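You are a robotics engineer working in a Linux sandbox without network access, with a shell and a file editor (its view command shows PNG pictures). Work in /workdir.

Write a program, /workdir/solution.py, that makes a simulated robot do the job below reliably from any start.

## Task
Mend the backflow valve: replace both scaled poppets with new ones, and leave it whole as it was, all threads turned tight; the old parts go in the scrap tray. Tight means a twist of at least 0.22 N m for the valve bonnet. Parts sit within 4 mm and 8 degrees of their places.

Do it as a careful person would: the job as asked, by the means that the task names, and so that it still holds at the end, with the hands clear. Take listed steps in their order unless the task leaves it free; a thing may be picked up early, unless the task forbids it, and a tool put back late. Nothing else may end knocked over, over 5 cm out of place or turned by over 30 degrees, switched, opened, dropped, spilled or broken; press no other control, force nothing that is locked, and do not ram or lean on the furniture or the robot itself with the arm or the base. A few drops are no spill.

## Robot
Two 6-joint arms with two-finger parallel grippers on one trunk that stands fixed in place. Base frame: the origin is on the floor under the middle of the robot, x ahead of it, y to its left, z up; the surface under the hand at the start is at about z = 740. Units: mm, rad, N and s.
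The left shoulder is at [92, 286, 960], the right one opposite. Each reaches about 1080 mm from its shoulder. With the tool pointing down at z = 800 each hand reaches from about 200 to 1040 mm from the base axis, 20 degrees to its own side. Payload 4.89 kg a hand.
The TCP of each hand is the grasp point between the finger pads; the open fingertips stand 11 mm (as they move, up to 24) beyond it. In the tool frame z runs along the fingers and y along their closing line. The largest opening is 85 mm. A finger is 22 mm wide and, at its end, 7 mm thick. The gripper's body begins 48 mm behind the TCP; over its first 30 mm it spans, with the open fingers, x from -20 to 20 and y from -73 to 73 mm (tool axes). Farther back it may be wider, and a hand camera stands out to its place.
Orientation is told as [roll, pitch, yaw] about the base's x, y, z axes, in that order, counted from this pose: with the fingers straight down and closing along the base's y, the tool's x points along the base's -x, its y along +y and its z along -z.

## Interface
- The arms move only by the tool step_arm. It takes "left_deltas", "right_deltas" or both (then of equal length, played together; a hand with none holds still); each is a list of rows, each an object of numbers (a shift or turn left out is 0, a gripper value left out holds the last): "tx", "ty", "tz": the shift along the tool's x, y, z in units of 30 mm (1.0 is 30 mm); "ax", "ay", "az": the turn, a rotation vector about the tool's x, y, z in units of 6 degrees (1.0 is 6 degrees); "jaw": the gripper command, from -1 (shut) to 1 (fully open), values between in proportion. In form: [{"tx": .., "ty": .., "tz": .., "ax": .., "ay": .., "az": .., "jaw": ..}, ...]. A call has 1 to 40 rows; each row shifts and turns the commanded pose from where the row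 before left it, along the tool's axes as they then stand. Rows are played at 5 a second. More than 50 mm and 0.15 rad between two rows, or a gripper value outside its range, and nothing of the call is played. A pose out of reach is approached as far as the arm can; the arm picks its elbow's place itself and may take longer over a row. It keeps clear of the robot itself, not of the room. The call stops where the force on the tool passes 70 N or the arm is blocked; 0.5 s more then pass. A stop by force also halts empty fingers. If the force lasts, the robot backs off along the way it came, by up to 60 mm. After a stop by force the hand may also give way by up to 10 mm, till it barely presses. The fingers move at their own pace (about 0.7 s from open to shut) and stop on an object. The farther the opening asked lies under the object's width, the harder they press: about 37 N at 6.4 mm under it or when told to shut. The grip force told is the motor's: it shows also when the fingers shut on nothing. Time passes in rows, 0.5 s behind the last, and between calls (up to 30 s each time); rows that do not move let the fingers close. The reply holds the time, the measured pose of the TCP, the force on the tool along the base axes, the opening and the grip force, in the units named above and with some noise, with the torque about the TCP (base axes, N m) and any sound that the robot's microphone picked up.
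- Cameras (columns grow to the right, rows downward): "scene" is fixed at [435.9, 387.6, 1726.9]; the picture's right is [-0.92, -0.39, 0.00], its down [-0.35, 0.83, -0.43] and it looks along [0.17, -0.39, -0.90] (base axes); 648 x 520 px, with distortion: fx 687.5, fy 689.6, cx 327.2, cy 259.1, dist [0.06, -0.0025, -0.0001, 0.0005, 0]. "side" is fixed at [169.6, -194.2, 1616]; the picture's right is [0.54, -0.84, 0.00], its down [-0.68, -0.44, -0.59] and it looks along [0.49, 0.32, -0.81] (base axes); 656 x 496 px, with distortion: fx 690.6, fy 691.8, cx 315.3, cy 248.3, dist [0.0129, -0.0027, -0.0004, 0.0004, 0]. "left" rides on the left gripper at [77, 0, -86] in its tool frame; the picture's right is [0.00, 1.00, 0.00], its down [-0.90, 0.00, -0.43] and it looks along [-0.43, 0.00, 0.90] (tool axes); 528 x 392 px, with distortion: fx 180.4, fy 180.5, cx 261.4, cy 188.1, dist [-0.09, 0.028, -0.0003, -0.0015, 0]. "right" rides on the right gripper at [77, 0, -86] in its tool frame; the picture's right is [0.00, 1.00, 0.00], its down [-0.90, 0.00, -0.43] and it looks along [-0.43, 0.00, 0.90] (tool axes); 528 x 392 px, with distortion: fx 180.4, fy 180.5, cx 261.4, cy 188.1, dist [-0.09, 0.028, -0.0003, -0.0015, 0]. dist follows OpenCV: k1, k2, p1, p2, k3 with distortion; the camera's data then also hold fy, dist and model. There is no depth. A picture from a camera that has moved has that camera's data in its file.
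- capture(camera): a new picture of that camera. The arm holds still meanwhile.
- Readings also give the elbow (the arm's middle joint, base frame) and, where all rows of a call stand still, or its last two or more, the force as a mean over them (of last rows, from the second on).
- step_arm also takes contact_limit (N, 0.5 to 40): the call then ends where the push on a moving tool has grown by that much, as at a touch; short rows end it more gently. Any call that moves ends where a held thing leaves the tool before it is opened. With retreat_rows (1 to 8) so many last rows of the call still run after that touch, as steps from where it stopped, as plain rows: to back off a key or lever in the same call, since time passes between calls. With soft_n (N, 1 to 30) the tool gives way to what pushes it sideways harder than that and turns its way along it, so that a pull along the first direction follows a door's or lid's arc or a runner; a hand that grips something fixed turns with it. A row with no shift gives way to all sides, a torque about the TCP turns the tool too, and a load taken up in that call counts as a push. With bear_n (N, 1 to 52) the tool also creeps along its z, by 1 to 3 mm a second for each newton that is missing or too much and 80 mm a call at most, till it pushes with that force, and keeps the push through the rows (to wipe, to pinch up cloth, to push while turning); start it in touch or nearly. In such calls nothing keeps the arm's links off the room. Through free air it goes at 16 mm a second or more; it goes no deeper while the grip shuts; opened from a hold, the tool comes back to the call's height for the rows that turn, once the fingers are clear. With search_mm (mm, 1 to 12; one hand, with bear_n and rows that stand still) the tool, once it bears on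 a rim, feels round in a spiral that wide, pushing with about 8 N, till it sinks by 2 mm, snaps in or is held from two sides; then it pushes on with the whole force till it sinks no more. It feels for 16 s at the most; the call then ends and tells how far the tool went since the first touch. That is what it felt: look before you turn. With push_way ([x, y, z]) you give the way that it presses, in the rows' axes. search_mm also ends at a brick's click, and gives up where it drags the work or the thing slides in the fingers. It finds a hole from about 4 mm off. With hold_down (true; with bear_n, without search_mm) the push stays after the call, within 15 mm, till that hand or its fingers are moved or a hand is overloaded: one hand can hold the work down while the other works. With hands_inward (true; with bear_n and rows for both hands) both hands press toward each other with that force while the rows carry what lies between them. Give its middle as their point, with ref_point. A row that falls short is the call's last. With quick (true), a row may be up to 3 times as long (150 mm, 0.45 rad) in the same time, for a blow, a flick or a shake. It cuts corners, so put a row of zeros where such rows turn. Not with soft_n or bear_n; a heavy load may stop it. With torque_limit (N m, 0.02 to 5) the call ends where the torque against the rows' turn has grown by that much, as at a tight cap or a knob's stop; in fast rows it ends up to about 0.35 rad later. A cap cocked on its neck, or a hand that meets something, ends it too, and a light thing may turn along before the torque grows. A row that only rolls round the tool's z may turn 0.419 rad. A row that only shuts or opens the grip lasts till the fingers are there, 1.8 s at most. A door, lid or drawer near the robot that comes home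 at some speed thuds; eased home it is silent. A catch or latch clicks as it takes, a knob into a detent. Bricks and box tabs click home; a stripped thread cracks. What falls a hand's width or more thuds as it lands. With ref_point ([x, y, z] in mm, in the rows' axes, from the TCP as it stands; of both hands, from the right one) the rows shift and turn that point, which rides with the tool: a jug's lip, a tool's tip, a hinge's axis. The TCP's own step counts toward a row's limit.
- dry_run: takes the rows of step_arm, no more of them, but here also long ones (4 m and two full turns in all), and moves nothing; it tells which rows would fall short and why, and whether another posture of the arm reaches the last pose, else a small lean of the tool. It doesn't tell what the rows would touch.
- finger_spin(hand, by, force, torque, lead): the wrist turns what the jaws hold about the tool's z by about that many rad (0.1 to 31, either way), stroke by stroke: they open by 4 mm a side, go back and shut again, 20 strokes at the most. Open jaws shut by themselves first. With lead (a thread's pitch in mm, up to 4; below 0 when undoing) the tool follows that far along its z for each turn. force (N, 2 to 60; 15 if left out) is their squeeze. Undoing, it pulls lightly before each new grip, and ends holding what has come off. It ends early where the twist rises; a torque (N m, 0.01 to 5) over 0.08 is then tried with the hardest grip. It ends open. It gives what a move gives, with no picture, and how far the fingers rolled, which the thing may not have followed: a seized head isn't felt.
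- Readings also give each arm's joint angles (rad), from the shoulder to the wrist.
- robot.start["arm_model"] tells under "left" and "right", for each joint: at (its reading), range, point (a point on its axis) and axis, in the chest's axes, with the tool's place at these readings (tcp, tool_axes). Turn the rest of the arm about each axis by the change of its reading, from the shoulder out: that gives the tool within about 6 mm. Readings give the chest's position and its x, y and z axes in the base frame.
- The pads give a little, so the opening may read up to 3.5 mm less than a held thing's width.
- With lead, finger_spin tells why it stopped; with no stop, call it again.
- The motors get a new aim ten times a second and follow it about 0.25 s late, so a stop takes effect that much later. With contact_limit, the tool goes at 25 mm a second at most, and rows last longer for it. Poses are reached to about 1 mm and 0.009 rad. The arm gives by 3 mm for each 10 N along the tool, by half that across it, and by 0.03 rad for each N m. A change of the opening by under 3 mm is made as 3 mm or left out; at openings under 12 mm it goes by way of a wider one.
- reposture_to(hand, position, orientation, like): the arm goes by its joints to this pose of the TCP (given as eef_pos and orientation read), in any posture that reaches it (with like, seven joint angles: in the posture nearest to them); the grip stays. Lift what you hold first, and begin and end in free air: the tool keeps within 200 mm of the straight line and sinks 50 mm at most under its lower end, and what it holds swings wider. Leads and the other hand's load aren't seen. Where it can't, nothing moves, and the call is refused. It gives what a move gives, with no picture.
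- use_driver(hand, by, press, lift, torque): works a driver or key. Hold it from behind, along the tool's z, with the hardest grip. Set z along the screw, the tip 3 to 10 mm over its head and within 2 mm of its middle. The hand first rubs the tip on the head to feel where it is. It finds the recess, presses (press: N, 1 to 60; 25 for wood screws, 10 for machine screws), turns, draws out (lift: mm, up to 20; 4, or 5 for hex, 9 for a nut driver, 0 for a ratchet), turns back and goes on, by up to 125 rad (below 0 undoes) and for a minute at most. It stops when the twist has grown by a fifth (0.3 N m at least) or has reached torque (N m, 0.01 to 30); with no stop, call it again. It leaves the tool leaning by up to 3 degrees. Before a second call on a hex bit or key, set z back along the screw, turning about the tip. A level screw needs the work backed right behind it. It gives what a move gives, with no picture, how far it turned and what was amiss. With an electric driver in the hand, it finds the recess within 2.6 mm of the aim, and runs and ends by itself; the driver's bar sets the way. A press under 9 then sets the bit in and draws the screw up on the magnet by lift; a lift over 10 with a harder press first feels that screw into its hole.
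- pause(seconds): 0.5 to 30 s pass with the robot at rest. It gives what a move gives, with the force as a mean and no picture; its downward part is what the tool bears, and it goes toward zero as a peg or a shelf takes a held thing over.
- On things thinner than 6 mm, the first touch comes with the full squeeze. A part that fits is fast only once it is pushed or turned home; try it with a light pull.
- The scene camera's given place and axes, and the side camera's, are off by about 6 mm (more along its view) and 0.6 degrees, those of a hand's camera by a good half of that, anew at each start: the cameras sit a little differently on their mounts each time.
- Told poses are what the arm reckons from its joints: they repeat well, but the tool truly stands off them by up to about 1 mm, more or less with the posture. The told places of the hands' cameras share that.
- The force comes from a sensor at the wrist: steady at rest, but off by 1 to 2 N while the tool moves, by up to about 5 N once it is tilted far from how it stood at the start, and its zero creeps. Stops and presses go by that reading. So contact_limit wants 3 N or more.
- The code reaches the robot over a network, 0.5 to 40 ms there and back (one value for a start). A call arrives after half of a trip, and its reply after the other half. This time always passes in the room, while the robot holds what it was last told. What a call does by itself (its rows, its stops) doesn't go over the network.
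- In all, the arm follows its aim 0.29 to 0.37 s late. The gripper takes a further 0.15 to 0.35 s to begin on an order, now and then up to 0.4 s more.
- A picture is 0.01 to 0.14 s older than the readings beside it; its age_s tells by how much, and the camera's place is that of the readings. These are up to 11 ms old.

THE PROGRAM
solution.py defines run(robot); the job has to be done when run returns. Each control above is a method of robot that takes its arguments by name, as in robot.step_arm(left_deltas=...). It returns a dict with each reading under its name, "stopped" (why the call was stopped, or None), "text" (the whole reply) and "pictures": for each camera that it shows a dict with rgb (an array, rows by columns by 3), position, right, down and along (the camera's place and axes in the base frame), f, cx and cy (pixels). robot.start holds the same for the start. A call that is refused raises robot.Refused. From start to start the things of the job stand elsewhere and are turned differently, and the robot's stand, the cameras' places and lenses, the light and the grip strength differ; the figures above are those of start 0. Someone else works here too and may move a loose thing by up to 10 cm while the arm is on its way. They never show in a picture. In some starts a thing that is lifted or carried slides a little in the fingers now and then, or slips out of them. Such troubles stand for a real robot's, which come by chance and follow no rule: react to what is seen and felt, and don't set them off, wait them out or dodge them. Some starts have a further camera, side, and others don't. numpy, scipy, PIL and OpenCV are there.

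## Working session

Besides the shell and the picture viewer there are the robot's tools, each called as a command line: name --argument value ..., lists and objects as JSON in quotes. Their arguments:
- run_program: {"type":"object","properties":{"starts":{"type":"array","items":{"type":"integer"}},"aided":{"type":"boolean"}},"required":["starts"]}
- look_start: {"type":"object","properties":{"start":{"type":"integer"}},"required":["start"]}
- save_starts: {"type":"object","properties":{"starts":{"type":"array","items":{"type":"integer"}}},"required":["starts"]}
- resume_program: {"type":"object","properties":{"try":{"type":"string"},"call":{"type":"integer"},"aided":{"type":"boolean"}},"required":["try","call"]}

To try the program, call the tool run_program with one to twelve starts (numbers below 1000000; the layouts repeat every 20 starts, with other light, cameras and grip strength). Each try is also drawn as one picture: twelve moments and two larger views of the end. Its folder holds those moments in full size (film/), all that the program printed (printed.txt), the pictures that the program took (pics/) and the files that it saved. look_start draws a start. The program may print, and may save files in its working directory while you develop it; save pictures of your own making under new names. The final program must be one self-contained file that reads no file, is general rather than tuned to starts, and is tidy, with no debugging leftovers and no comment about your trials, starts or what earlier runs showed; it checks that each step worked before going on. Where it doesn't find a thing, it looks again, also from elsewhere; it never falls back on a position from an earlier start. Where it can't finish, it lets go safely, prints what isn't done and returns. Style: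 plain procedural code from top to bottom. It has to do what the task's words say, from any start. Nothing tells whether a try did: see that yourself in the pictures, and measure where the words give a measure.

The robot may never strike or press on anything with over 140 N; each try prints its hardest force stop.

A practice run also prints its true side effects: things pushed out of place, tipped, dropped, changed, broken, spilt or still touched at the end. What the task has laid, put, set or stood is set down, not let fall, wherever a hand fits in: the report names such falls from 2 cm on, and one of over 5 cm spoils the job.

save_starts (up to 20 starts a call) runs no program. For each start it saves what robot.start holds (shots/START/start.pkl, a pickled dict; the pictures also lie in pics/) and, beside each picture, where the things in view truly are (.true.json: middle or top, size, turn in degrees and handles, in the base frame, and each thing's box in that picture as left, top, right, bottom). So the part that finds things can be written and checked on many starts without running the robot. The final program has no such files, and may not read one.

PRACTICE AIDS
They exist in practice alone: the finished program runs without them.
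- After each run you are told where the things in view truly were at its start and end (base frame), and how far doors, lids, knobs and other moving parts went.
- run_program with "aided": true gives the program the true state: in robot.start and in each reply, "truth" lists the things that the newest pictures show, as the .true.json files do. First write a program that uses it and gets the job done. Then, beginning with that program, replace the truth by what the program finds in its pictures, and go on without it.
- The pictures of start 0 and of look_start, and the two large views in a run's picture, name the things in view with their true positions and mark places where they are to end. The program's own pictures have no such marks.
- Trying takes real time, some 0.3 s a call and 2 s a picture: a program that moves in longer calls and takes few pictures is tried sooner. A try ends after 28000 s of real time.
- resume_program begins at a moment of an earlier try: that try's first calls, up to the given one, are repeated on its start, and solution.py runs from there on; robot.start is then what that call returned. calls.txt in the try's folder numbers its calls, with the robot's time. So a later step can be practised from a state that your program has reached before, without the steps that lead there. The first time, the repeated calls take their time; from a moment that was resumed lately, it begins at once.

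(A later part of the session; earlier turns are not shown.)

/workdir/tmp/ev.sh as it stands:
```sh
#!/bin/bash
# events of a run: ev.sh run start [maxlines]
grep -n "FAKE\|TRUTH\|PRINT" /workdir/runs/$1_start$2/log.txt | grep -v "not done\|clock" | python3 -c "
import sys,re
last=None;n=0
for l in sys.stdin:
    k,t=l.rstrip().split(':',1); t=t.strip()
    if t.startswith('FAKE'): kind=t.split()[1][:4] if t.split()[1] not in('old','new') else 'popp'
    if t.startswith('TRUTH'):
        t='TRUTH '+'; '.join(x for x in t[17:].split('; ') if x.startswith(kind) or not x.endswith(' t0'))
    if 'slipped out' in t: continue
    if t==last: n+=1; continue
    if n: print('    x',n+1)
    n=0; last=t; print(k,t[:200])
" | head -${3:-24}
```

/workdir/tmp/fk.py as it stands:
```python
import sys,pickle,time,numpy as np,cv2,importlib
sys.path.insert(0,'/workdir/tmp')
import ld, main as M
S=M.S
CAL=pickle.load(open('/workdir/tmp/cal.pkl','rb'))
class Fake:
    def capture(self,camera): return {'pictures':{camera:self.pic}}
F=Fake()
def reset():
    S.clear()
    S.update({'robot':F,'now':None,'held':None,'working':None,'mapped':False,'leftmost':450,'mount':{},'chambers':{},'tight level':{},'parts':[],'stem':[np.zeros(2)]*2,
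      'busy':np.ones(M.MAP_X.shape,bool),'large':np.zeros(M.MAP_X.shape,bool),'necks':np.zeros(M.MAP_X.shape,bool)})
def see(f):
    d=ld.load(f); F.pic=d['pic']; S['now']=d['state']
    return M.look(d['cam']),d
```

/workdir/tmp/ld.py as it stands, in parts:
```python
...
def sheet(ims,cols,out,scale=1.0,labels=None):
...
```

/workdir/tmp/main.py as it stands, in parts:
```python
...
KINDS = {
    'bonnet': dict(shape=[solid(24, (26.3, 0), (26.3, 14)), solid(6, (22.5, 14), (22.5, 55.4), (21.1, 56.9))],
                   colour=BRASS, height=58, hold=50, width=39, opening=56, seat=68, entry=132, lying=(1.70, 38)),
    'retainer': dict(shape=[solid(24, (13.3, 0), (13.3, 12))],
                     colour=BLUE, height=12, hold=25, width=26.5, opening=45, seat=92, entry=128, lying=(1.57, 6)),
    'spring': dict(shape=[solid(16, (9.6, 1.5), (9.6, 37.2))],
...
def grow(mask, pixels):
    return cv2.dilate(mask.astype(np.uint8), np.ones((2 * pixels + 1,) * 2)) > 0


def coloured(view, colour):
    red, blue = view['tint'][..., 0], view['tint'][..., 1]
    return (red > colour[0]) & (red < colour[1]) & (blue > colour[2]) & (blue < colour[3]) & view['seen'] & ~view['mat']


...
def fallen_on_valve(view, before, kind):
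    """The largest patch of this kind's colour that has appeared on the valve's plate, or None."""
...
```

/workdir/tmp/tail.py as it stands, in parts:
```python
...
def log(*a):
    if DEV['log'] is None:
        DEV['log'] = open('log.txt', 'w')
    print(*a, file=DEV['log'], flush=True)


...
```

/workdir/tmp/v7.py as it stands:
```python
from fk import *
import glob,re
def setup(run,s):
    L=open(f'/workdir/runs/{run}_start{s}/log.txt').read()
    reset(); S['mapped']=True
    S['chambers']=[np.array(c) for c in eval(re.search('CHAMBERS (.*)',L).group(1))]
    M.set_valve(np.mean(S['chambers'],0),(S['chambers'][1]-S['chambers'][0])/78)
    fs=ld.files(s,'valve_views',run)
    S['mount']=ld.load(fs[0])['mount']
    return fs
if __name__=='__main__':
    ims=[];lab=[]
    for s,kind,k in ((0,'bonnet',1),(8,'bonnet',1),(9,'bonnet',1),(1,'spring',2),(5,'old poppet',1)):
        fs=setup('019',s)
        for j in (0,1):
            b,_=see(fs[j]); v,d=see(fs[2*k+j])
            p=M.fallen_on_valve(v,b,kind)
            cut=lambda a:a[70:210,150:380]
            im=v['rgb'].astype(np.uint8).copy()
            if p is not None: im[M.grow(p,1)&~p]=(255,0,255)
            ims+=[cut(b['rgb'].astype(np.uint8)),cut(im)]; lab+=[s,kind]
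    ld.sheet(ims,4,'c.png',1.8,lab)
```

run_program --starts '[0,1,2,3,5,6,7,9]' --aided true

```text
start 0: the program ran to its end; ended at 1113 s after 763 calls; force stops 0; side effects: none; picture: runs/021_start0/film.png
truly, at the start (base frame, mm): poppet middle [733.0, -85.0, 774.0], turned 117.0 degrees; poppet middle [635.0, -213.0, 774.0], turned 69.0 degrees; valve bonnet middle [595.0, 114.0, 831.0], turned -90.0 degrees; valve bonnet middle [595.0, 36.0, 831.0], turned -90.0 degrees; scrap top [635.0, 375.0, 744.0], turned -90.0 degrees; scrap tray middle [635.0, 375.0, 752.0], turned -90.0 degrees; leaflet middle [903.0, -35.0, 873.0], turned -99.0 degrees
truly, at the end (base frame, mm): 
bonne/t 123, sprin/t 84, sprin/p 92, bonne/t 122, sprin/p 138, retai/p 95, bonne/p 114

start 1: the program ran to its end; ended at 1208 s after 828 calls; force stops 0; side effects: none; picture: runs/021_start1/film.png
truly, at the start (base frame, mm): poppet middle [505.0, -109.0, 774.0], turned 5.0 degrees; poppet middle [776.0, -416.0, 774.0], turned 166.0 degrees; valve bonnet middle [595.0, -36.0, 831.0], turned -90.0 degrees; valve bonnet middle [595.0, -114.0, 831.0], turned -90.0 degrees; scrap top [635.0, 225.0, 744.0], turned -90.0 degrees; scrap tray middle [635.0, 225.0, 752.0], turned -90.0 degrees
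truly, at the end (base frame, mm): poppet middle [505.0, -109.0, 774.0], turned 5.0 degrees; valve spring middle [388.0, 146.0, 760.0], turned -90.0 degrees; spring retainer middle [356.0, 61.0, 746.0], turned -90.0 degrees; poppet middle [776.0, -416.0, 774.0], turned 166.0 degrees; valve spring middle [352.0, -134.0, 760.0], turned 38.0 degrees; spring retainer middle [353.0, -23.0, 746.0], turned -123.0 degrees; valve bonnet middle [444.0, 66.0, 769.0], turned -90.0 degrees; valve bonnet middle [428.0, -118.0, 769.0], turned 90.0 degrees; scaled poppet middle [595.0, -36.0, 818.0], turned -90.0 degrees; scaled poppet middle [595.0, -113.0, 818.0], turned -90.0 degrees; scrap top [635.0, 225.0, 744.0], turned -90.0 degrees; scrap tray middle [635.0, 225.0, 752.0], turned -90.0 degrees
bonne/t 55, sprin/t 185, sprin/p 161, bonne/t 123, sprin/p 117, retai/p 96, bonne/p 123

start 2: the program ran to its end; ended at 951 s after 699 calls; force stops 0; side effects: none; picture: runs/021_start2/film.png
truly, at the start (base frame, mm): poppet middle [533.0, -177.0, 774.0], turned 153.0 degrees; poppet middle [625.0, -188.0, 774.0], turned -70.0 degrees; valve bonnet middle [695.0, 64.0, 831.0], turned -90.0 degrees; valve bonnet middle [695.0, -14.0, 831.0], turned -90.0 degrees; scrap top [735.0, 325.0, 744.0], turned -90.0 degrees; scrap tray middle [735.0, 325.0, 752.0], turned -90.0 degrees
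truly, at the end (base frame, mm): poppet middle [533.0, -177.0, 774.0], turned 153.0 degrees; valve spring middle [508.0, 238.0, 760.0], turned -90.0 degrees; spring retainer middle [468.0, 158.0, 746.0], turned -90.0 degrees; poppet middle [625.0, -188.0, 774.0], turned -70.0 degrees; valve spring middle [633.0, -75.0, 754.0], turned -114.0 degrees; spring retainer middle [476.0, 10.0, 746.0], turned -23.0 degrees; valve bonnet middle [557.0, 158.0, 769.0], turned -90.0 degrees; valve bonnet middle [456.0, 83.0, 769.0], turned 30.0 degrees; scaled poppet middle [695.0, 64.0, 818.0], turned -90.0 degrees; scaled poppet middle [695.0, -14.0, 818.0], turned -90.0 degrees; scrap top [735.0, 325.0, 744.0], turned -90.0 degrees; scrap tray middle [735.0, 325.0, 752.0], turned -90.0 degrees
bonne/t 111, sprin/t 116, sprin/p FAILED, bonne/t 85, retai/p 97, bonne/p 84

start 3: the program ran to its end; ended at 1368 s after 953 calls; force stops 0; side effects: none; picture: runs/021_start3/film.png
truly, at the start (base frame, mm): poppet middle [760.0, -284.0, 774.0], turned 120.0 degrees; poppet middle [636.0, -297.0, 774.0], turned -94.0 degrees; valve bonnet middle [695.0, 14.0, 831.0], turned -90.0 degrees; valve bonnet middle [695.0, -64.0, 831.0], turned -90.0 degrees; scrap top [735.0, 275.0, 744.0], turned -90.0 degrees; scrap tray middle [735.0, 275.0, 752.0], turned -90.0 degrees
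truly, at the end (base frame, mm): poppet middle [760.0, -284.0, 774.0], turned 120.0 degrees; valve spring middle [504.0, 198.0, 760.0], turned -90.0 degrees; spring retainer middle [469.0, 118.0, 746.0], turned -90.0 degrees; poppet middle [636.0, -297.0, 774.0], turned -94.0 degrees; valve spring middle [568.0, -30.0, 760.0], turned -144.0 degrees; spring retainer middle [468.0, 42.0, 746.0], turned -45.0 degrees; valve bonnet middle [557.0, 118.0, 769.0], turned -90.0 degrees; valve bonnet middle [497.0, -29.0, 769.0], turned -150.0 degrees; scaled poppet middle [695.0, 14.0, 818.0], turned -90.0 degrees; scaled poppet middle [695.0, -64.0, 818.0], turned -90.0 degrees; scrap top [735.0, 275.0, 744.0], turned -90.0 degrees; scrap tray middle [735.0, 275.0, 752.0], turned -90.0 degrees
bonne/t 195, sprin/t 199, sprin/p 177, bonne/t 120, sprin/p 149, retai/p 86, bonne/p 88

start 5: the program ran to its end; ended at 1656 s after 1176 calls; force stops 0; side effects: none; picture: runs/021_start5/film.png
truly, at the start (base frame, mm): poppet middle [619.0, -363.0, 774.0], turned 18.0 degrees; poppet middle [800.0, -28.0, 774.0], turned -87.0 degrees; valve bonnet middle [695.0, -36.0, 831.0], turned -90.0 degrees; valve bonnet middle [695.0, -114.0, 831.0], turned -90.0 degrees; scrap top [735.0, 225.0, 744.0], turned -90.0 degrees; scrap tray middle [735.0, 225.0, 752.0], turned -90.0 degrees
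truly, at the end (base frame, mm): poppet middle [619.0, -363.0, 774.0], turned 18.0 degrees; valve spring middle [768.0, -64.0, 750.0], turned -130.0 degrees; spring retainer middle [489.0, 70.0, 746.0], turned 45.0 degrees; poppet middle [800.0, -28.0, 774.0], turned -85.0 degrees; valve spring middle [496.0, -110.0, 760.0], turned -90.0 degrees; spring retainer middle [460.0, -14.0, 746.0], turned -90.0 degrees; valve bonnet middle [565.0, 20.0, 769.0], turned -18.0 degrees; valve bonnet middle [544.0, -35.0, 769.0], turned -91.0 degrees; scaled poppet middle [694.0, -36.0, 818.0], turned -91.0 degrees; scaled poppet middle [695.0, -114.0, 818.0], turned -90.0 degrees; scrap top [735.0, 225.0, 744.0], turned -90.0 degrees
bonne/t 163, sprin/t 224, sprin/p 147, bonne/t FAILED, sprin/p FAILED, retai/p 162

start 6: the program ran to its end; ended at 1939 s after 1408 calls; force stops 0; side effects: bf bonnet on the floor; picture: runs/021_start6/film.png
truly, at the start (base frame, mm): poppet middle [549.0, -12.0, 774.0], turned -145.0 degrees; poppet middle [688.0, -206.0, 774.0], turned 38.0 degrees; valve bonnet middle [695.0, 114.0, 831.0], turned -90.0 degrees; valve bonnet middle [695.0, 36.0, 831.0], turned -90.0 degrees; scrap top [735.0, 375.0, 744.0], turned -90.0 degrees; scrap tray middle [735.0, 375.0, 752.0], turned -90.0 degrees
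truly, at the end (base frame, mm): poppet middle [537.0, -9.0, 774.0], turned -144.0 degrees; valve spring middle [460.0, 266.0, 760.0], turned -99.0 degrees; spring retainer middle [457.0, 175.0, 746.0], turned -91.0 degrees; poppet middle [688.0, -206.0, 774.0], turned 38.0 degrees; valve spring middle [734.0, 18.0, 756.0], turned -10.0 degrees; spring retainer middle [731.0, 11.0, 771.0], turned -103.0 degrees; valve bonnet middle [536.0, 214.0, 769.0], turned -90.0 degrees; valve bonnet middle [209.0, 687.0, 23.0], turned 46.0 degrees; scaled poppet middle [695.0, 114.0, 818.0], turned -90.0 degrees; scaled poppet middle [695.0, 35.0, 818.0], turned -90.0 degrees; scrap top [735.0, 375.0, 744.0], turned -90.0 degrees; scrap tray middle [735.0, 375.0, 752.0], turned -90.0 degrees
bonne/t 134, sprin/t 151, sprin/p 92, bonne/t FAILED, sprin/p FAILED, retai/p FAILED

start 7: the program ran to its end; ended at 1175 s after 831 calls; force stops 0; side effects: none; picture: runs/021_start7/film.png
truly, at the start (base frame, mm): poppet middle [747.0, -88.0, 774.0], turned 88.0 degrees; poppet middle [492.0, -213.0, 774.0], turned 124.0 degrees; valve bonnet middle [595.0, 14.0, 831.0], turned -90.0 degrees; valve bonnet middle [595.0, -64.0, 831.0], turned -90.0 degrees; scrap top [635.0, 275.0, 744.0], turned -90.0 degrees; scrap tray middle [635.0, 275.0, 752.0], turned -90.0 degrees; leaflet middle [906.0, 83.0, 873.0], turned -89.0 degrees
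truly, at the end (base frame, mm): 
bonne/t 117, sprin/t 117, sprin/p 144, bonne/t 115, sprin/p 133, retai/p 57, bonne/p 145

start 9: the program ran to its end; ended at 1201 s after 809 calls; force stops 1, the hardest at 70 N; side effects: none; picture: runs/021_start9/film.png
truly, at the start (base frame, mm): poppet middle [749.0, 112.0, 774.0], turned -154.0 degrees; poppet middle [754.0, -41.0, 774.0], turned -81.0 degrees; valve bonnet middle [645.0, 114.0, 831.0], turned -90.0 degrees; valve bonnet middle [645.0, 36.0, 831.0], turned -90.0 degrees; scrap top [685.0, 375.0, 744.0], turned -90.0 degrees; scrap tray middle [685.0, 375.0, 752.0], turned -90.0 degrees
truly, at the end (base frame, mm): poppet middle [749.0, 112.0, 774.0], turned -154.0 degrees; valve spring middle [447.0, 298.0, 760.0], turned -90.0 degrees; spring retainer middle [408.0, 218.0, 746.0], turned -90.0 degrees; poppet middle [754.0, -41.0, 774.0], turned -81.0 degrees; valve spring middle [417.0, 82.0, 760.0], turned -38.0 degrees; spring retainer middle [472.0, 118.0, 746.0], turned 159.0 degrees; valve bonnet middle [496.0, 210.0, 769.0], turned -90.0 degrees; valve bonnet middle [412.0, 2.0, 769.0], turned -30.0 degrees; scaled poppet middle [645.0, 114.0, 818.0], turned -90.0 degrees; scaled poppet middle [645.0, 35.0, 818.0], turned -90.0 degrees; scrap top [685.0, 375.0, 744.0], turned -90.0 degrees; scrap tray middle [685.0, 375.0, 752.0], turned -90.0 degrees
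bonne/t 155, sprin/t 143, sprin/p 135, bonne/t 121, sprin/p 123, retai/p 67, bonne/p 129
```

```bash
cd /workdir; for s in 2 5 6; do echo "=== $s"; tmp/ev.sh 021 $s 200 | grep -v "is not on the table\|did not close" | head -48 | cut -c1-150; done; grep -n "passed its limit" -B4 runs/021_start9/log.txt | cut -c1-240 | head
```

```text
=== 2
262 FAKE bonnet table [-136.  -49.]
264 TRUTH bonn [-138, 133, 29] t0; bonn [-80, 6, 23] t99
273 PRINT the bonnet has fallen over
    x 2
365 FAKE spring table [-122.  -67.]
367 TRUTH spri [-123, -32, 10] t90
382 PRINT the spring has fallen over
    x 2
475 FAKE spring plate [-40. -97.]
477 TRUTH spri [-187, 213, 20] t0; spri [-59, -102, 14] t103
510 PRINT the spring is no longer between the fingers
    x 2
547 PRINT the spring is no longer between the fingers
615 PRINT the spring is no longer between the fingers
    x 2
642 PRINT stopped: the spring of chamber 1 could not be handled
663 FAKE bonnet table [-243.  -43.]
665 TRUTH spri [-62, -100, 14] t101; bonn [-138, 133, 29] t0; bonn [-240, -79, 25] t95
671 PRINT the bonnet has fallen over
726 PRINT the retainer is no longer where it was
750 FAKE retainer plate [ 40. -43.]
752 TRUTH reta [-227, 133, 6] t0; spri [-62, -100, 14] t101; reta [62, -23, 9] t15
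766 PRINT the retainer lies on the valve: lifting it off
830 FAKE bonnet plate [-52. 101.]
832 TRUTH spri [-62, -100, 14] t101; bonn [-138, 133, 29] t0; bonn [-70, 101, 33] t9
839 PRINT the bonnet lies on the valve: lifting it off
=== 5
289 FAKE bonnet table [-97. 233.]
291 TRUTH bonn [-76, 196, 23] t99; bonn [-150, 41, 29] t0
303 PRINT the bonnet has fallen over
    x 3
428 FAKE spring table [-123.  194.]
430 TRUTH spri [-157, 183, 10] t90; spri [-199, -35, 20] t0
444 PRINT the spring has fallen over
450 PRINT the fingers met something beside the fallen spring
455 PRINT the spring has fallen over
461 PRINT the fingers met something beside the fallen spring
466 PRINT the spring has fallen over
    x 5
635 FAKE spring plate [-40. -92.]
637 TRUTH spri [-89, -92, 10] t90; spri [-199, -35, 20] t0
651 PRINT the spring has fallen over
    x 3
771 FAKE bonnet table [-130.  215.]
773 TRUTH spri [-207, 201, 20] t180; bonn [-130, 95, 29] t114; bonn [-151, 40, 29] t0
874 PRINT the bonnet is not on its neck
1018 PRINT the bonnet is not on its neck
1125 PRINT the bonnet is not on its neck
1232 PRINT the bonnet is not on its neck
1233 PRINT stopped: the bonnet of chamber 2 could not be handled
1255 FAKE spring plate [40. 34.]
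1257 TRUTH spri [72, 11, 10] t90; spri [-199, -35, 20] t0; bonn [-130, 95, 29] t114
1281 PRINT the spring has fallen over
1288 PRINT the fingers met something beside the fallen spring
1294 PRINT the spring has fallen over
1300 PRINT the fingers met something beside the fallen spring
1305 PRINT the spring has fallen over
1312 PRINT the fingers met something beside the fallen spring
1318 PRINT the spring has fallen over
1325 PRINT the fingers met something beside the fallen spring
1331 PRINT the spring has fallen over
1338 PRINT the fingers met something beside the fallen spring
1344 PRINT the spring has fallen over
1351 PRINT the fingers met something beside the fallen spring
1357 PRINT the spring has fallen over
1364 PRINT the fingers met something beside the fallen spring
1370 PRINT the spring has fallen over
1376 PRINT the fingers met something beside the fallen spring
1377 PRINT stopped: the spring of chamber 2 could not be handled
1385 PRINT the retainer is no longer where it was
1408 FAKE retainer plate [ 40. -14.]
1410 TRUTH spri [72, 11, 10] t90; reta [96, -27, 6] t0; reta [-235, 61, 6] t0; bonn [-130, 95, 29] t114
1438 PRINT the fingers met something beside the retainer
=== 6
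290 FAKE bonnet table [-84. -39.]
292 TRUTH bonn [-159, 139, 29] t0; bonn [-113, -73, 23] t99
307 PRINT the bonnet has fallen over
    x 2
364 PRINT the bonnet is no longer where it was
414 FAKE spring table [-317.   58.]
416 TRUTH spri [-284, 72, 10] t90
424 PRINT the spring has fallen over
    x 3
559 FAKE spring plate [ 40. -12.]
561 TRUTH spri [-235, 191, 20] t0; spri [39, -13, 26] t180
575 PRINT the spring lies on the valve: lifting it off
640 FAKE bonnet table [-283.  -41.]
642 TRUTH 
648 PRINT the bonnet has fallen over
    x 3
859 PRINT the bonnet is not on its neck
962 PRINT the bonnet is not on its neck
1062 PRINT the bonnet is not on its neck
1137 PRINT stopped: the bonnet of chamber 1 could not be handled
1159 FAKE spring plate [  40. -101.]
1161 TRUTH spri [-235, 191, 20] t0; spri [39, -57, 16] t90
1544 PRINT stopped: the spring of chamber 1 could not be handled
1566 FAKE retainer plate [ 40. -59.]
1568 TRUTH reta [-238, 100, 6] t0; spri [39, -57, 16] t90; reta [36, -64, 31] t0
1582 PRINT the retainer lies on the valve: lifting it off
1605 PRINT the fingers do not reach the retainer on the valve
1681 PRINT the retainer lies on the valve: lifting it off
1704 PRINT the fingers do not reach the retainer on the valve
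1780 PRINT the retainer lies on the valve: lifting it off
1802 PRINT the fingers do not reach the retainer on the valve
1864 PRINT stopped: the retainer of chamber 1 could not be handled
179-#155 PIC 23 left put_on_table
180-   shows 1.0
181-#156 put_on_table l 240.8 p [412.7, 137.8, 939.6] o [-0.003, 0.0, -0.002] j 0.37 F [0.4, 0.4, -0.1] T 0.0 w 26.7 | 
182-#157 put_on_table l 242.7 p [412.4, 138.4, 786.7] o [-0.003, 0.0, -0.002] j 0.37 F [-0.2, 0.1, -0.7] T 0.02 w 26.7 | 
183:#158 put_on_table l 244.8 p [412.3, 137.6, 764.5] o [-0.002, 0.0, -0.002] j 0.372 F [0.5, 0.1, 0.6] T -0.01 w 26.7 | stops so far: 1, the hardest at 70 N / stopped in row 8 (left hand): the force on the tool passed its limit at 70 N (th
```

```bash
cd /workdir; sed -n 183,190p runs/021_start9/log.txt | cut -c1-420; echo; sed -n 640,730p runs/021_start6/log.txt | grep -v "travel\|PIC" | cut -c1-200
```

```text
#158 put_on_table l 244.8 p [412.3, 137.6, 764.5] o [-0.002, 0.0, -0.002] j 0.372 F [0.5, 0.1, 0.6] T -0.01 w 26.7 | stops so far: 1, the hardest at 70 N / stopped in row 8 (left hand): the force on the tool passed its limit at 70 N (the readings are from after the stop); the 
#159 put_on_table>release l 246.2 p [412.2, 137.6, 764.5] o [-0.002, 0.0, -0.002] j 0.372 F [-0.1, 0.3, -0.4] T 0.0 w 45.0 | stops so far: 1, the hardest at 70 N
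#160 put_on_table l 247.5 p [412.2, 137.1, 809.4] o [-0.002, 0.0, -0.002] j 0.372 F [-0.1, 0.1, -0.6] T -0.01 w 45.0 | stops so far: 1, the hardest at 70 N
#161 put_on_table l 249.2 p [412.3, 137.3, 939.7] o [-0.002, 0.0, -0.002] j 0.372 F [-0.1, 0.1, -0.6] T 0.0 w 45.0 | stops so far: 1, the hardest at 70 N
#162 PIC 24 left put_on_table
   SIGHT retainer 0 (array([412.2, 137. , 740. ]), array([0., 0., 0.]), 'truth-d [-0.2  1. ] z 746.0 tilt 0 yaw -90.0')
#163 take_from_valve>travel l 251.6 p [645.7, 113.2, 939.8] o [-0.002, 0.002, -0.002] j 0.276 F [-0.2, -0.1, -0.3] T 0.01 w 45.0 | stops so far: 1, the hardest at 70 N
#164 take_from_valve>travel l 253.1 p [645.5, 113.5, 890.1] o [-0.002, 0.0, -0.002] j 0.276 F [0.3, 0.6, -0.3] T 0.0 w 45.0 | stops so far: 1, the hardest at 70 N

   FAKE bonnet table [-283.  -41.]
#521 lose l 741.3 p [415.0, 8.1, 940.7] o [-0.003, 0.002, -1.454] j -0.845 F [-0.3, -0.1, 1.5] T -0.02 w 64.5 | 
   TRUTH after drop 
PRINT the bonnet slipped out of the fingers
   SIGHT bonnet 0 (array([411.6,  26.2, 767.9]), array([-80.8,  97.4,  14. ]), '')
PRINT the bonnet has fallen over
#526 DRY every row is in reach
#529 take_from_table>stand_up>take_fallen l 748.4 p [418.3, -17.4, 939.9] o [-0.002, 0.956, -1.417] j -0.36 F [0.8, 0.1, 1.9] T 0.12 w 61.5 | 
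#530 take_from_table>stand_up>take_fallen l 750.0 p [418.7, -16.7, 832.5] o [-0.003, 0.962, -1.409] j -0.353 F [0.6, 0.4, 2.4] T 0.13 w 61.5 | 
#531 take_from_table>stand_up>take_fallen l 754.0 p [418.6, -16.5, 767.7] o [-0.003, 0.962, -1.409] j -0.353 F [0.5, 0.6, 2.2] T 0.12 w 61.5 | 
#532 e>stand_up>take_fallen>try_lifting>grasp l 756.1 p [418.7, -16.6, 767.9] o [-0.003, 0.962, -1.409] j -0.353 F [0.6, -0.1, 2.8] T 0.11 w 38.9 | 
   GRASP bonnet 0 38.9 [13.9 -0.  23.3]
#533 m_table>stand_up>take_fallen>try_lifting l 757.5 p [418.7, -16.1, 784.0] o [-0.004, 0.96, -1.408] j -0.354 F [0.5, 0.8, -1.9] T 0.1 w 38.9 | 
#534 take_from_table>stand_up>take_fallen l 759.3 p [418.4, -16.5, 940.6] o [0.005, 0.964, -1.404] j -0.349 F [0.8, 0.4, -1.8] T 0.12 w 38.9 | 
#535 take_from_table>stand_up>take_fallen l 761.3 p [418.1, -16.6, 940.6] o [0.002, 0.003, -1.404] j -0.757 F [0.0, 0.2, -2.3] T -0.02 w 38.9 | 
#536 DRY every row is in reach
   shows 1.0
#539 take_from_table>stand_up>put_on_table l 765.0 p [379.7, 175.7, 940.3] o [0.002, -0.736, -1.571] j -1.794 F [-0.2, -0.5, -1.9] T -0.08 w 38.9 | 
#540 take_from_table>stand_up>put_on_table l 766.8 p [379.8, 175.4, 805.4] o [0.0, -0.734, -1.57] j -1.791 F [-0.2, -0.3, -2.0] T -0.07 w 38.9 | 
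#541 take_from_table>stand_up>put_on_table l 768.8 p [379.6, 175.2, 785.3] o [0.0, -0.734, -1.57] j -1.791 F [-0.2, 0.1, -1.9] T -0.08 w 38.9 | stopped in row 7 (left hand): touch; .. the row's line, 
#542 from_table>stand_up>put_on_table>release l 770.0 p [379.6, 175.2, 785.4] o [0.002, -0.734, -1.57] j -1.791 F [0.1, -0.4, 1.0] T -0.1 w 56.5 | 
#543 take_from_table>stand_up>put_on_table l 771.4 p [379.4, 206.5, 819.0] o [0.002, -0.734, -1.57] j -1.923 F [-0.1, -0.6, 0.7] T -0.06 w 56.5 | 
#544 take_from_table>stand_up>put_on_table l 773.0 p [378.9, 206.5, 940.1] o [0.002, -0.734, -1.57] j -1.925 F [-0.7, -0.1, 0.4] T -0.03 w 56.5 | 
#545 take_from_table>stand_up>put_on_table l 774.8 p [379.4, 205.8, 939.9] o [0.002, 0.002, -1.571] j -1.335 F [-0.2, 0.4, 1.4] T -0.05 w 56.5 | 
   SIGHT bonnet 0 (array([379.8, 169.7, 740. ]), array([-29.6,   0. ,   0. ]), '')
   SIGHT bonnet 0 (array([379.9, 170.1, 740. ]), array([-27.3,   0. ,   0. ]), '')
#550 take_from_table l 779.4 p [379.9, 169.7, 940.0] o [0.0, -0.002, -1.52] j -1.194 F [-0.2, 0.7, 1.1] T -0.04 w 56.5 | 
#551 take_from_table l 781.0 p [380.2, 170.2, 842.9] o [0.0, -0.002, -1.52] j -1.194 F [-0.4, 0.9, 1.2] T -0.02 w 56.5 | 
   fit [380.2 168.4 740. ] [-25.3   0.    0. ] 0.68
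#553 take_from_table l 784.7 p [380.3, 168.6, 789.3] o [-0.002, 0.0, -1.485] j -1.155 F [0.0, 0.3, 1.2] T -0.02 w 56.5 | 
   fit [381.2 167.8 740. ] [-25.3   0.    0. ] 0.62
#555 take_from_table>grasp l 786.8 p [380.4, 168.6, 789.3] o [-0.005, -0.002, -1.484] j -1.155 F [0.1, 1.1, 1.4] T -0.01 w 38.9 | 
   GRASP bonnet 0 38.9 [-0.2 -0.  33. ]
   shows 1.0
#560 put_on_table l 793.0 p [544.2, 114.4, 939.9] o [0.002, -0.002, 0.0] j 0.328 F [-0.6, 0.9, 0.9] T -0.05 w 28.8 | heard: thud / stopped in row 3 (left hand): the held thing left the tool; the comma
#561 put_on_table>lose l 796.5 p [544.3, 114.4, 940.0] o [0.004, 0.002, 0.0] j 0.328 F [0.0, 0.7, 0.8] T -0.05 w 0.0 | 
PRINT the bonnet slipped out of the fingers
   SIGHT bonnet 0 (array([394.6,  25.4, 767.9]), array([12.6, 97.4, 39.5]), '')
   SIGHT bonnet 0 (array([395.8,  26.9, 767.9]), array([13.1, 97.4, 50.6]), '')
PRINT the bonnet has fallen over
#567 take_from_table>stand_up>take_fallen l 801.9 p [432.5, 35.5, 939.4] o [0.003, 0.001, 0.232] j 0.78 F [-0.8, 0.1, 1.0] T -0.05 w 60.9 | 
#568 take_from_table>stand_up>take_fallen l 803.5 p [433.0, 35.3, 833.3] o [-0.002, 0.001, 0.232] j 0.778 F [-0.3, 0.6, 1.3] T -0.03 w 60.9 | 
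#569 take_from_table>stand_up>take_fallen l 807.5 p [432.3, 35.8, 768.9] o [-0.002, 0.001, 0.232] j 0.778 F [-0.3, 0.6, 1.1] T -0.04 w 60.9 | 
#570 e>stand_up>take_fallen>try_lifting>grasp l 808.9 p [432.4, 35.7, 769.2] o [-0.003, 0.001, 0.232] j 0.778 F [-0.2, -0.2, 3.5] T -0.05 w 38.9 | 
   GRASP bonnet 0 38.9 [21.3 -0.   3.1]
#571 m_table>stand_up>take_fallen>try_lifting l 810.3 p [432.6, 35.6, 784.7] o [-0.002, 0.0, 0.232] j 0.778 F [-0.6, 0.6, -2.9] T -0.04 w 38.9 | 
#572 take_from_table>stand_up>take_fallen l 812.1 p [432.1, 35.7, 940.7] o [-0.002, 0.0, 0.232] j 0.78 F [-0.9, 0.7, -2.6] T -0.06 w 38.9 | 
#573 DRY every row is in reach
   shows 1.0
#577 take_from_table>stand_up>put_on_table l 816.2 p [384.1, 171.8, 940.6] o [0.0, 0.002, 1.569] j 1.887 F [-0.5, 0.8, -2.1] T -0.03 w 38.9 | 
#578 take_from_table>stand_up>put_on_table l 818.0 p [383.9, 171.0, 792.6] o [-0.002, 0.002, 1.569] j 1.888 F [0.0, 1.0, -2.4] T -0.02 w 38.9 | 
#579 take_from_table>stand_up>put_on_table l 820.2 p [384.0, 171.0, 769.0] o [0.0, 0.002, 1.569] j 1.888 F [-0.3, 0.8, -1.9] T -0.02 w 38.9 | stopped in row 8 (left hand): touch; .. the row's line, as
#580 from_table>stand_up>put_on_table>release l 821.4 p [383.9, 170.9, 769.1] o [0.0, 0.002, 1.569] j 1.888 F [-1.0, 0.9, 1.4] T -0.03 w 56.5 | 
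#581 take_from_table>stand_up>put_on_table l 822.6 p [384.2, 171.0, 813.7] o [0.0, 0.002, 1.569] j 1.888 F [-0.2, 1.2, 0.6] T -0.07 w 56.5 | 
#582 take_from_table>stand_up>put_on_table l 824.2 p [383.7, 171.4, 940.3] o [0.0, 0.002, 1.569] j 1.888 F [-0.1, 0.9, 0.8] T -0.04 w 56.5 | 
   SIGHT bonnet 0 (array([369.8, 134.6, 767.9]), array([86.6, 97.4, 32.6]), '')
   SIGHT bonnet 0 (array([369.6, 134.7, 767.9]), array([86.9, 97.4, 31.2]), '')
PRINT the bonnet has fallen over
#587 DRY every row is in reach
#590 take_from_table>stand_up>take_fallen l 832.0 p [372.3, 179.5, 940.3] o [-0.003, 0.962, 1.51] j 1.002 F [-0.3, -0.2, 0.6] T -0.06 w 61.1 | 
```

```bash
cd /workdir; for x in "2 726" "5 1385" "6 364"; do set -- $x; sed -n $(($2-6)),$(($2+6))p runs/021_start$1/log.txt | grep -v "travel" | cut -c1-170; echo; done
```

```text
#569 PIC 120 left take_from_table>locate
   SIGHT retainer 0 (array([460.5,  81.1, 740. ]), array([0., 0., 0.]), 'truth-d [-0.5  0.9] z 746.0 tilt 0 yaw -89.0')
#570 take_from_table l 768.7 p [460.8, 81.0, 797.1] o [-0.002, 0.002, -0.002] j 0.442 F [-0.2, 0.5, 0.7] T 0.01 w 45.4 | 
#571 PIC 121 left take_from_table
   fit [461.2  81.7 740. ] [0. 0. 0.] 0.14
PRINT the retainer is no longer where it was
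#574 PIC 122 left take_from_table>locate
   SIGHT retainer 0 (array([400.1, 117.8, 740. ]), array([0., 0., 0.]), 'truth-d [-0.1  0.2] z 746.0 tilt 0 yaw -92.0')
#576 PIC 123 left take_from_table>locate

#1057 PIC 230 left take_from_table>locate
   SIGHT retainer 1 (array([444.3,  62. , 740. ]), array([0., 0., 0.]), 'truth-d [-0.3 -0. ] z 746.0 tilt 0 yaw -79.0')
#1058 take_from_table l 1496.4 p [444.5, 62.4, 796.5] o [0.004, 0.0, -0.002] j 0.49 F [0.7, -0.4, -0.9] T 0.03 w 45.1 | 
#1059 PIC 231 left take_from_table
   fit [436.6  61.4 740. ] [0. 0. 0.] 0.18
PRINT the retainer is no longer where it was
#1062 PIC 232 left take_from_table>locate
   SIGHT retainer 1 (array([504. ,  26.5, 753.3]), array([-23.4,  90. ,  30. ]), 'truth-d [ 2.5 -0.2] z 746.0 tilt 0 yaw -82.0')
#1064 PIC 233 left take_from_table>locate

#302 PIC 50 left take_from_table>locate
   SIGHT bonnet 0 (array([384.1, 157.2, 740. ]), array([3.5, 0. , 0. ]), 'truth-d [-0.1 -0.2] z 769.0 tilt 0 yaw 150.0')
#303 take_from_table l 436.4 p [384.0, 157.0, 940.4] o [0.0, 0.002, -0.99] j -0.634 F [-0.6, 0.7, 1.0] T -0.02 w 61.5 | 
#304 take_from_table l 438.0 p [383.9, 157.5, 842.6] o [0.0, 0.002, -0.99] j -0.634 F [-0.8, 0.3, 1.0] T -0.03 w 56.5 | 
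#305 PIC 51 left take_from_table
   fit [384.1 157.2 740. ] [3.5 0.  0. ] 0.0
PRINT the bonnet is no longer where it was
#309 PIC 52 left take_from_table>locate
   SIGHT bonnet 0 (array([343.7,  76.9, 740. ]), array([19.2,  0. ,  0. ]), 'truth-d [-0.7  0.1] z 769.0 tilt 0 yaw 166.0')
```

```bash
cd /workdir; sed -n 730,765p runs/021_start6/log.txt | grep -v "PIC" | cut -c1-230; grep -n "thud\|left the tool" runs/021_start*/log.txt | cut -c1-150
```

```text
#590 take_from_table>stand_up>take_fallen l 832.0 p [372.3, 179.5, 940.3] o [-0.003, 0.962, 1.51] j 1.002 F [-0.3, -0.2, 0.6] T -0.06 w 61.1 | 
#591 take_from_table>stand_up>take_fallen l 833.6 p [372.4, 178.5, 833.2] o [0.003, 0.96, 1.52] j 1.014 F [-0.2, 0.0, 1.1] T -0.09 w 61.1 | 
#592 take_from_table>stand_up>take_fallen l 837.6 p [372.2, 178.3, 768.2] o [0.003, 0.96, 1.52] j 1.014 F [-0.6, -0.1, 1.2] T -0.02 w 61.1 | 
#593 e>stand_up>take_fallen>try_lifting>grasp l 839.7 p [372.2, 178.3, 768.2] o [0.002, 0.96, 1.52] j 1.014 F [-0.8, 0.3, 2.0] T -0.1 w 44.7 | 
   GRASP bonnet 0 44.7 [13.8 -0.  23.9]
#594 m_table>stand_up>take_fallen>try_lifting l 841.1 p [371.7, 177.9, 783.6] o [0.003, 0.958, 1.52] j 1.018 F [-0.4, -0.1, -3.1] T -0.06 w 44.7 | 
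#595 take_from_table>stand_up>take_fallen l 842.9 p [371.7, 178.5, 940.3] o [0.004, 0.96, 1.52] j 1.014 F [-0.4, -0.4, -3.1] T -0.06 w 44.7 | 
#596 take_from_table>stand_up>take_fallen l 844.9 p [372.2, 178.9, 940.2] o [-0.003, 0.0, 1.522] j 1.834 F [-0.5, 0.7, -2.7] T -0.02 w 44.7 | 
#597 DRY every row is in reach
#598 _from_table>stand_up>put_on_table>travel l 846.5 p [391.8, 51.6, 940.7] o [-0.004, 0.0, 1.567] j 2.133 F [-0.6, 0.9, -2.4] T -0.05 w 44.7 | 
   shows 1.0
#600 take_from_table>stand_up>put_on_table l 848.6 p [391.9, 15.7, 940.5] o [-0.002, -0.74, 1.571] j 2.553 F [0.2, 0.8, -1.8] T 0.05 w 44.7 | 
#601 take_from_table>stand_up>put_on_table l 850.2 p [392.6, 15.8, 805.2] o [-0.004, -0.74, 1.571] j 2.553 F [-0.3, 0.1, -1.3] T 0.0 w 44.7 | 
#602 take_from_table>stand_up>put_on_table l 852.4 p [391.4, 16.6, 783.4] o [-0.002, -0.742, 1.571] j 2.553 F [0.2, 0.2, -1.5] T 0.04 w 44.7 | stopped in row 8 (left hand): touch; .. the row's line, as far along as the tool got
#603 from_table>stand_up>put_on_table>release l 853.6 p [391.8, 16.2, 783.3] o [-0.002, -0.742, 1.571] j 2.553 F [0.3, 0.5, 1.3] T 0.05 w 61.5 | 
#604 take_from_table>stand_up>put_on_table l 855.0 p [391.8, -14.5, 816.3] o [-0.002, -0.742, 1.571] j 2.583 F [0.0, 0.8, 0.6] T 0.01 w 61.5 | 
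#605 take_from_table>stand_up>put_on_table l 856.6 p [391.9, -14.6, 940.4] o [-0.003, -0.74, 1.571] j 2.581 F [-0.1, 0.6, 0.7] T 0.01 w 61.5 | 
#606 take_from_table>stand_up>put_on_table l 858.5 p [391.7, -14.4, 940.6] o [0.002, 0.0, 1.569] j 2.239 F [-0.8, 0.5, 0.6] T -0.04 w 61.5 | 
   SIGHT bonnet 0 (array([391.2,  22.9, 740. ]), array([0.8, 0. , 0. ]), '')
#608 take_from_table>locate>travel l 860.1 p [391.7, -14.5, 940.5] o [0.002, 0.0, 0.004] j 0.674 F [-0.2, 0.4, 0.7] T -0.03 w 61.5 | 
#609 take_from_table>locate>travel l 861.3 p [391.1, 23.0, 940.2] o [0.0, 0.0, 0.007] j 0.62 F [-0.5, 0.3, 0.9] T -0.04 w 61.5 | 
   SIGHT bonnet 0 (array([392.4,  22.2, 740. ]), array([-2.9,  0. ,  0. ]), '')
#611 take_from_table l 862.7 p [391.1, 22.8, 940.2] o [0.002, 0.0, 0.997] j 1.609 F [-0.6, 0.3, 1.1] T -0.05 w 61.5 | 
#612 take_from_table l 864.3 p [392.5, 22.3, 842.8] o [0.002, 0.0, 0.993] j 1.606 F [-0.5, 0.7, 1.4] T -0.02 w 56.5 | 
   fit [392.   23.1 740. ] [-0.1  0.   0. ] 0.91
#614 take_from_table l 867.8 p [391.3, 23.1, 789.4] o [0.003, 0.0, 1.049] j 1.662 F [-0.4, 0.3, 1.6] T -0.04 w 56.5 | 
   fit [391.9  23.  740. ] [-0.1  0.   0. ] 0.94
#616 take_from_table>grasp l 869.2 p [391.4, 23.0, 789.5] o [0.002, 0.0, 1.049] j 1.662 F [0.3, 0.5, 1.3] T -0.05 w 38.9 | 
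   GRASP bonnet 0 38.9 [-0.3  0.  33.1]
#617 put_on_table>travel l 871.0 p [391.0, 22.9, 939.6] o [0.003, 0.0, 1.049] j 1.662 F [-0.4, 0.7, -2.7] T -0.02 w 38.9 | 
#618 put_on_table>travel l 872.3 p [391.3, 22.8, 940.1] o [0.0, 0.0, -0.005] j 0.607 F [-0.6, 0.5, 0.5] T -0.03 w 0.0 | heard: thud / stopped in row 3 (left hand): the held thing left the tool; the commanded pose is now the measur
runs/021_start0/log.txt:553:#452  l 661.5 p [493.9, 15.8, 876.8] o [-0.002, 0.986, -1.133] j -0.265 F [-2.2, -0.5, -1.7] T -0.25 w 64.4 | heard: thud
runs/021_start1/log.txt:287:#244  l 364.5 p [465.7, -196.5, 906.8] o [0.011, 0.656, -1.159] j -0.234 F [0.0, -2.2, -1.8] T -0.11 w 64.8 | heard: thud
runs/021_start3/log.txt:286:#243  l 369.0 p [536.1, -110.5, 910.0] o [0.021, 0.812, -1.189] j -0.305 F [0.6, 2.6, -1.4] T 0.16 w 63.6 | heard: thud
runs/021_start3/log.txt:343:#289 _from_table>stand_up>put_on_table>travel l 426.5 p [410.0, -81.7, 939.6] o [0.005, -0.004, -1.571] j -0.829 F [-0.8, 
runs/021_start3/log.txt:362:#303 take_from_table>stand_up>take_fallen l 448.3 p [376.5, -136.4, 933.8] o [-0.009, 0.0, 0.85] j 1.693 F [0.2, 0.3, -0.8
runs/021_start5/log.txt:312:#264 take_from_table>stand_up>take_fallen l 388.1 p [618.9, 111.5, 928.9] o [-0.002, -0.002, -1.433] j -1.141 F [0.1, 0.1,
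runs/021_start5/log.txt:344:#290 take_from_table>stand_up>put_on_table l 424.6 p [576.4, 136.0, 815.4] o [0.002, -0.003, 1.569] j 1.845 F [0.0, -0.1, 
runs/021_start5/log.txt:528:#435 take_from_table>stand_up>take_fallen l 630.6 p [387.2, -25.0, 928.9] o [0.002, 0.953, -1.573] j -0.422 F [0.8, -2.2, 
runs/021_start5/log.txt:768:#625  l 891.6 p [565.0, 112.0, 878.3] o [-0.003, 1.023, -1.572] j -0.642 F [1.6, -2.9, -0.4] T 0.18 w 64.8 | heard: thud
runs/021_start5/log.txt:1513:#1156 put_on_table>travel l 1627.9 p [555.6, -122.3, 939.4] o [-0.002, 0.0, -0.004] j 0.642 F [0.2, -0.4, -1.4] T -0.01 w
runs/021_start6/log.txt:691:#560 put_on_table l 793.0 p [544.2, 114.4, 939.9] o [0.002, -0.002, 0.0] j 0.328 F [-0.6, 0.9, 0.9] T -0.05 w 28.8 | heard
runs/021_start6/log.txt:765:#618 put_on_table>travel l 872.3 p [391.3, 22.8, 940.1] o [0.0, 0.0, -0.005] j 0.607 F [-0.6, 0.5, 0.5] T -0.03 w 0.0 | he
runs/021_start6/log.txt:766:#619 put_on_table>travel>lose l 875.8 p [391.2, 22.8, 939.9] o [0.0, 0.0, -0.004] j 0.611 F [-0.4, 0.6, 1.0] T -0.02 w 0.0
runs/021_start7/log.txt:287:#244  l 360.9 p [470.2, -55.7, 884.1] o [-0.005, 0.93, 1.808] j 2.442 F [1.5, 0.7, 0.8] T -0.21 w 64.4 | heard: thud
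runs/021_start7/log.txt:637:#518  l 740.1 p [368.4, -18.4, 883.0] o [-0.004, 0.943, 1.262] j 1.552 F [1.0, 0.6, 1.3] T -0.11 w 64.4 | heard: thud
runs/021_start9/log.txt:259:#220  l 342.5 p [523.4, 65.7, 875.8] o [0.0, 0.904, 1.133] j 1.037 F [-0.1, 1.3, -3.2] T 0.0 w 64.8 | heard: thud / stops 
```

```bash
cd /workdir; grep -c "put_on_table .*touch" runs/0{10,11,12,13,14,19,20,21}_start*/log.txt 2>/dev/null | awk -F: '{s+=$2} END{print s}'; grep "passed its limit" runs/0{10,11,12,13,14,15,16,17,18,19,20,21}_start*/log.txt 2>/dev/null | cut -c1-170; grep -h "passed its limit" runs/021_start9/log.txt | cut -c170-; grep -n "stop" runs/021_start9/printed.txt | head
```

```text
586
runs/013_start17/log.txt:#472 unscrew l 709.3 p [626.6, -143.3, 863.1] o [0.003, 0.024, 1.112] j 1.717 F [-11.2, -15.6, -0.2] T 0.04 w 0.0 | stops so far: 1, the hardest 
runs/019_start0/log.txt:#300 table>take_off_valve>put_on_table>travel l 454.7 p [595.1, 164.9, 819.1] o [0.01, -0.007, -1.571] j -1.354 F [2.6, -0.2, 1.7] T -0.03 w 30.3 
runs/020_start5/log.txt:#217 e>stand_up>take_fallen>try_lifting>grasp l 306.0 p [512.6, -25.0, 783.0] o [0.0, -0.002, -0.714] j -0.15 F [-0.8, 0.6, 5.0] T -0.01 w 0.0 | s
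runs/021_start9/log.txt:#158 put_on_table l 244.8 p [412.3, 137.6, 764.5] o [-0.002, 0.0, -0.002] j 0.372 F [0.5, 0.1, 0.6] T -0.01 w 26.7 | stops so far: 1, the hardest 
w 8 (left hand): the force on the tool passed its limit at 70 N (the readings are from after the stop); the 
```

```bash
cd /workdir/tmp; sed -n 475,512p ../runs/021_start2/log.txt | grep "PIC\|SIGHT\|fit\|PRINT" | cut -c1-170; grep -n "PIC" ../runs/021_start5/log.txt | awk -F: '$1>771 && $1<800' | cut -c1-100; grep -n "PIC" ../runs/021_start6/log.txt | awk -F: '$1>1159 && $1<1180' | cut -c1-100
```

```text
PRINT the spring slipped out of the fingers
#393 PIC 66 left take_from_table>take_off_valve>valve_views
#396 PIC 67 left take_from_table>take_off_valve>valve_views
#399 PIC 68 left take_from_table>locate
   SIGHT spring 0 (array([626.8, -76.6, 740. ]), array([0., 0., 0.]), 'truth-d [ 9.2 -0.4] z 754.0 tilt 103 yaw -123.0')
#401 PIC 69 left take_from_table>locate
   SIGHT spring 0 (array([631. , -78.3, 740. ]), array([0., 0., 0.]), 'truth-d [5.  1.3] z 754.0 tilt 103 yaw -123.0')
#403 PIC 70 left take_from_table
   fit [632.9 -77.  740. ] [0. 0. 0.] 0.52
#405 PIC 71 left take_from_table
   fit [634.8 -76.8 740. ] [0. 0. 0.] 0.58
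PRINT the fingers did not close on the spring
#410 PIC 72 left take_from_table>locate
   SIGHT spring 0 (array([627.4, -77.3, 740. ]), array([0., 0., 0.]), 'truth-d [7.6 0.3] z 754.0 tilt 102 yaw -121.0')
#412 PIC 73 left take_from_table
   fit [626.4 -78.4 740. ] [0. 0. 0.] 0.48
#414 PIC 74 left take_from_table
   fit [628.9 -77.7 740. ] [0. 0. 0.] 0.59
PRINT the spring is no longer between the fingers
777:#632 PIC 110 left take_from_table>locate
780:#634 PIC 111 left take_from_table>locate
784:#637 PIC 112 scene take_from_table>locate
786:#638 PIC 113 side take_from_table>locate
789:#640 PIC 114 left take_from_table>locate
792:#642 PIC 115 left take_from_table>locate
795:#644 PIC 116 left take_from_table>locate
798:#646 PIC 117 left take_from_table>locate
1164:#890 PIC 212 left take_from_table>take_off_valve>valve_views
1167:#893 PIC 213 left take_from_table>take_off_valve>valve_views
1170:#896 PIC 214 left take_from_table>locate
1173:#898 PIC 215 left take_from_table>locate
1177:#901 PIC 216 scene take_from_table>locate
1179:#902 PIC 217 side take_from_table>locate
```

```bash
cd /workdir/tmp; cat > w2.py <<'E'
from v7 import *
ims=[];lab=[]
for s,nums,kind in ((2,(66,67,68,70),'spring'),(5,(110,111),'bonnet'),(6,(212,213),'spring')):
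    fs=setup('021',s); ref=[see(f)[0] for f in fs[:2]]
    for k,n in enumerate(nums):
        f=glob.glob(f'/workdir/runs/021_start{s}/s{n:03d}_*.pkl')[0]
        v,d=see(f)
        im=v['rgb'].astype(np.uint8).copy()
        if 'valve_views' in f:
            p=M.fallen_on_valve(v,ref[k%2],kind)
            if p is not None: im[M.grow(p,1)&~p]=(255,0,255)
        ims.append(im[50:230,130:400]); lab.append(f'{s} {n}')
ld.sheet(ims,4,'c.png',1.7,lab)
E
python w2.py
```

```text
(no output)
```

View /workdir/tmp/c.png

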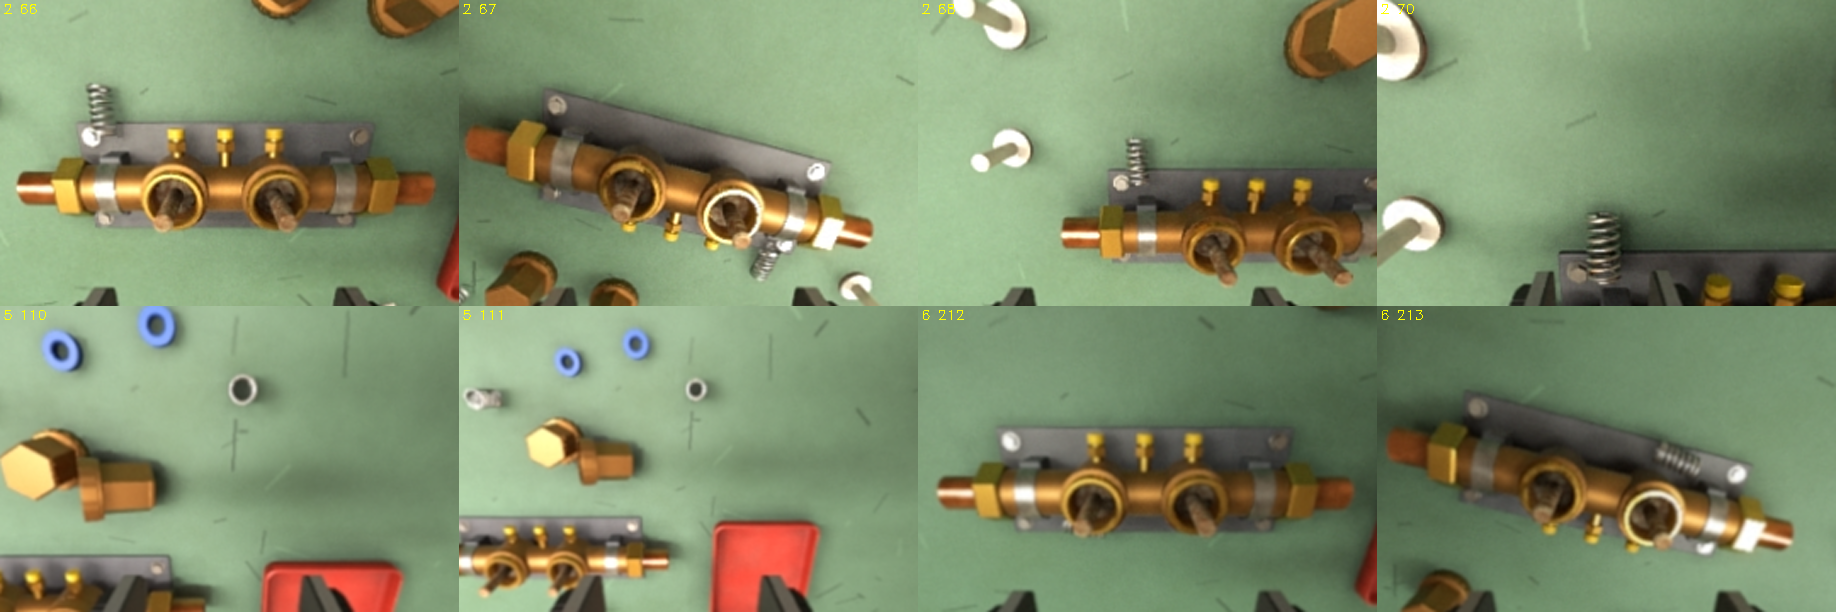

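```bash
cd /workdir/tmp; cat > w3.py <<'E'
from v7 import *
ims=[];lab=[]
def parts(view,before,kind):
    now, then = (cv2.GaussianBlur(np.log(v['rgb'] + 12), (0, 0), 0.7) for v in (view, before))
    now -= np.median(now - then, axis=(0, 1))
    change = now - np.clip(now, cv2.erode(then, np.ones((3, 3))), cv2.dilate(then, np.ones((3, 3))))
    changed = (change.max(2) > 0.4) | (change.min(2) < -0.6) | (np.ptp(change, axis=2) > 0.2)
    return change,changed,M.coloured(view,M.KINDS[kind]['colour'])
for s,nums,kind in ((2,(66,67),'spring'),(6,(212,213),'spring')):
    fs=setup('021',s); ref=[see(f)[0] for f in fs[:2]]
    for k,n in enumerate(nums):
        f=glob.glob(f'/workdir/runs/021_start{s}/s{n:03d}_*.pkl')[0]
        v,d=see(f)
        ch,c,w=parts(v,ref[k],kind)
        cut=lambda a:a[80:220,150:380]
        ims+=[cut(v['rgb'].astype(np.uint8)),cut(np.clip(128+ch*250,0,255).astype(np.uint8)),cut(np.dstack([c,w,c&w]).astype(np.uint8)*255)]
        lab+=[n,'','']
ld.sheet(ims,3,'c.png',2.2,lab)
E
python w3.py
```

```text
(no output)
```

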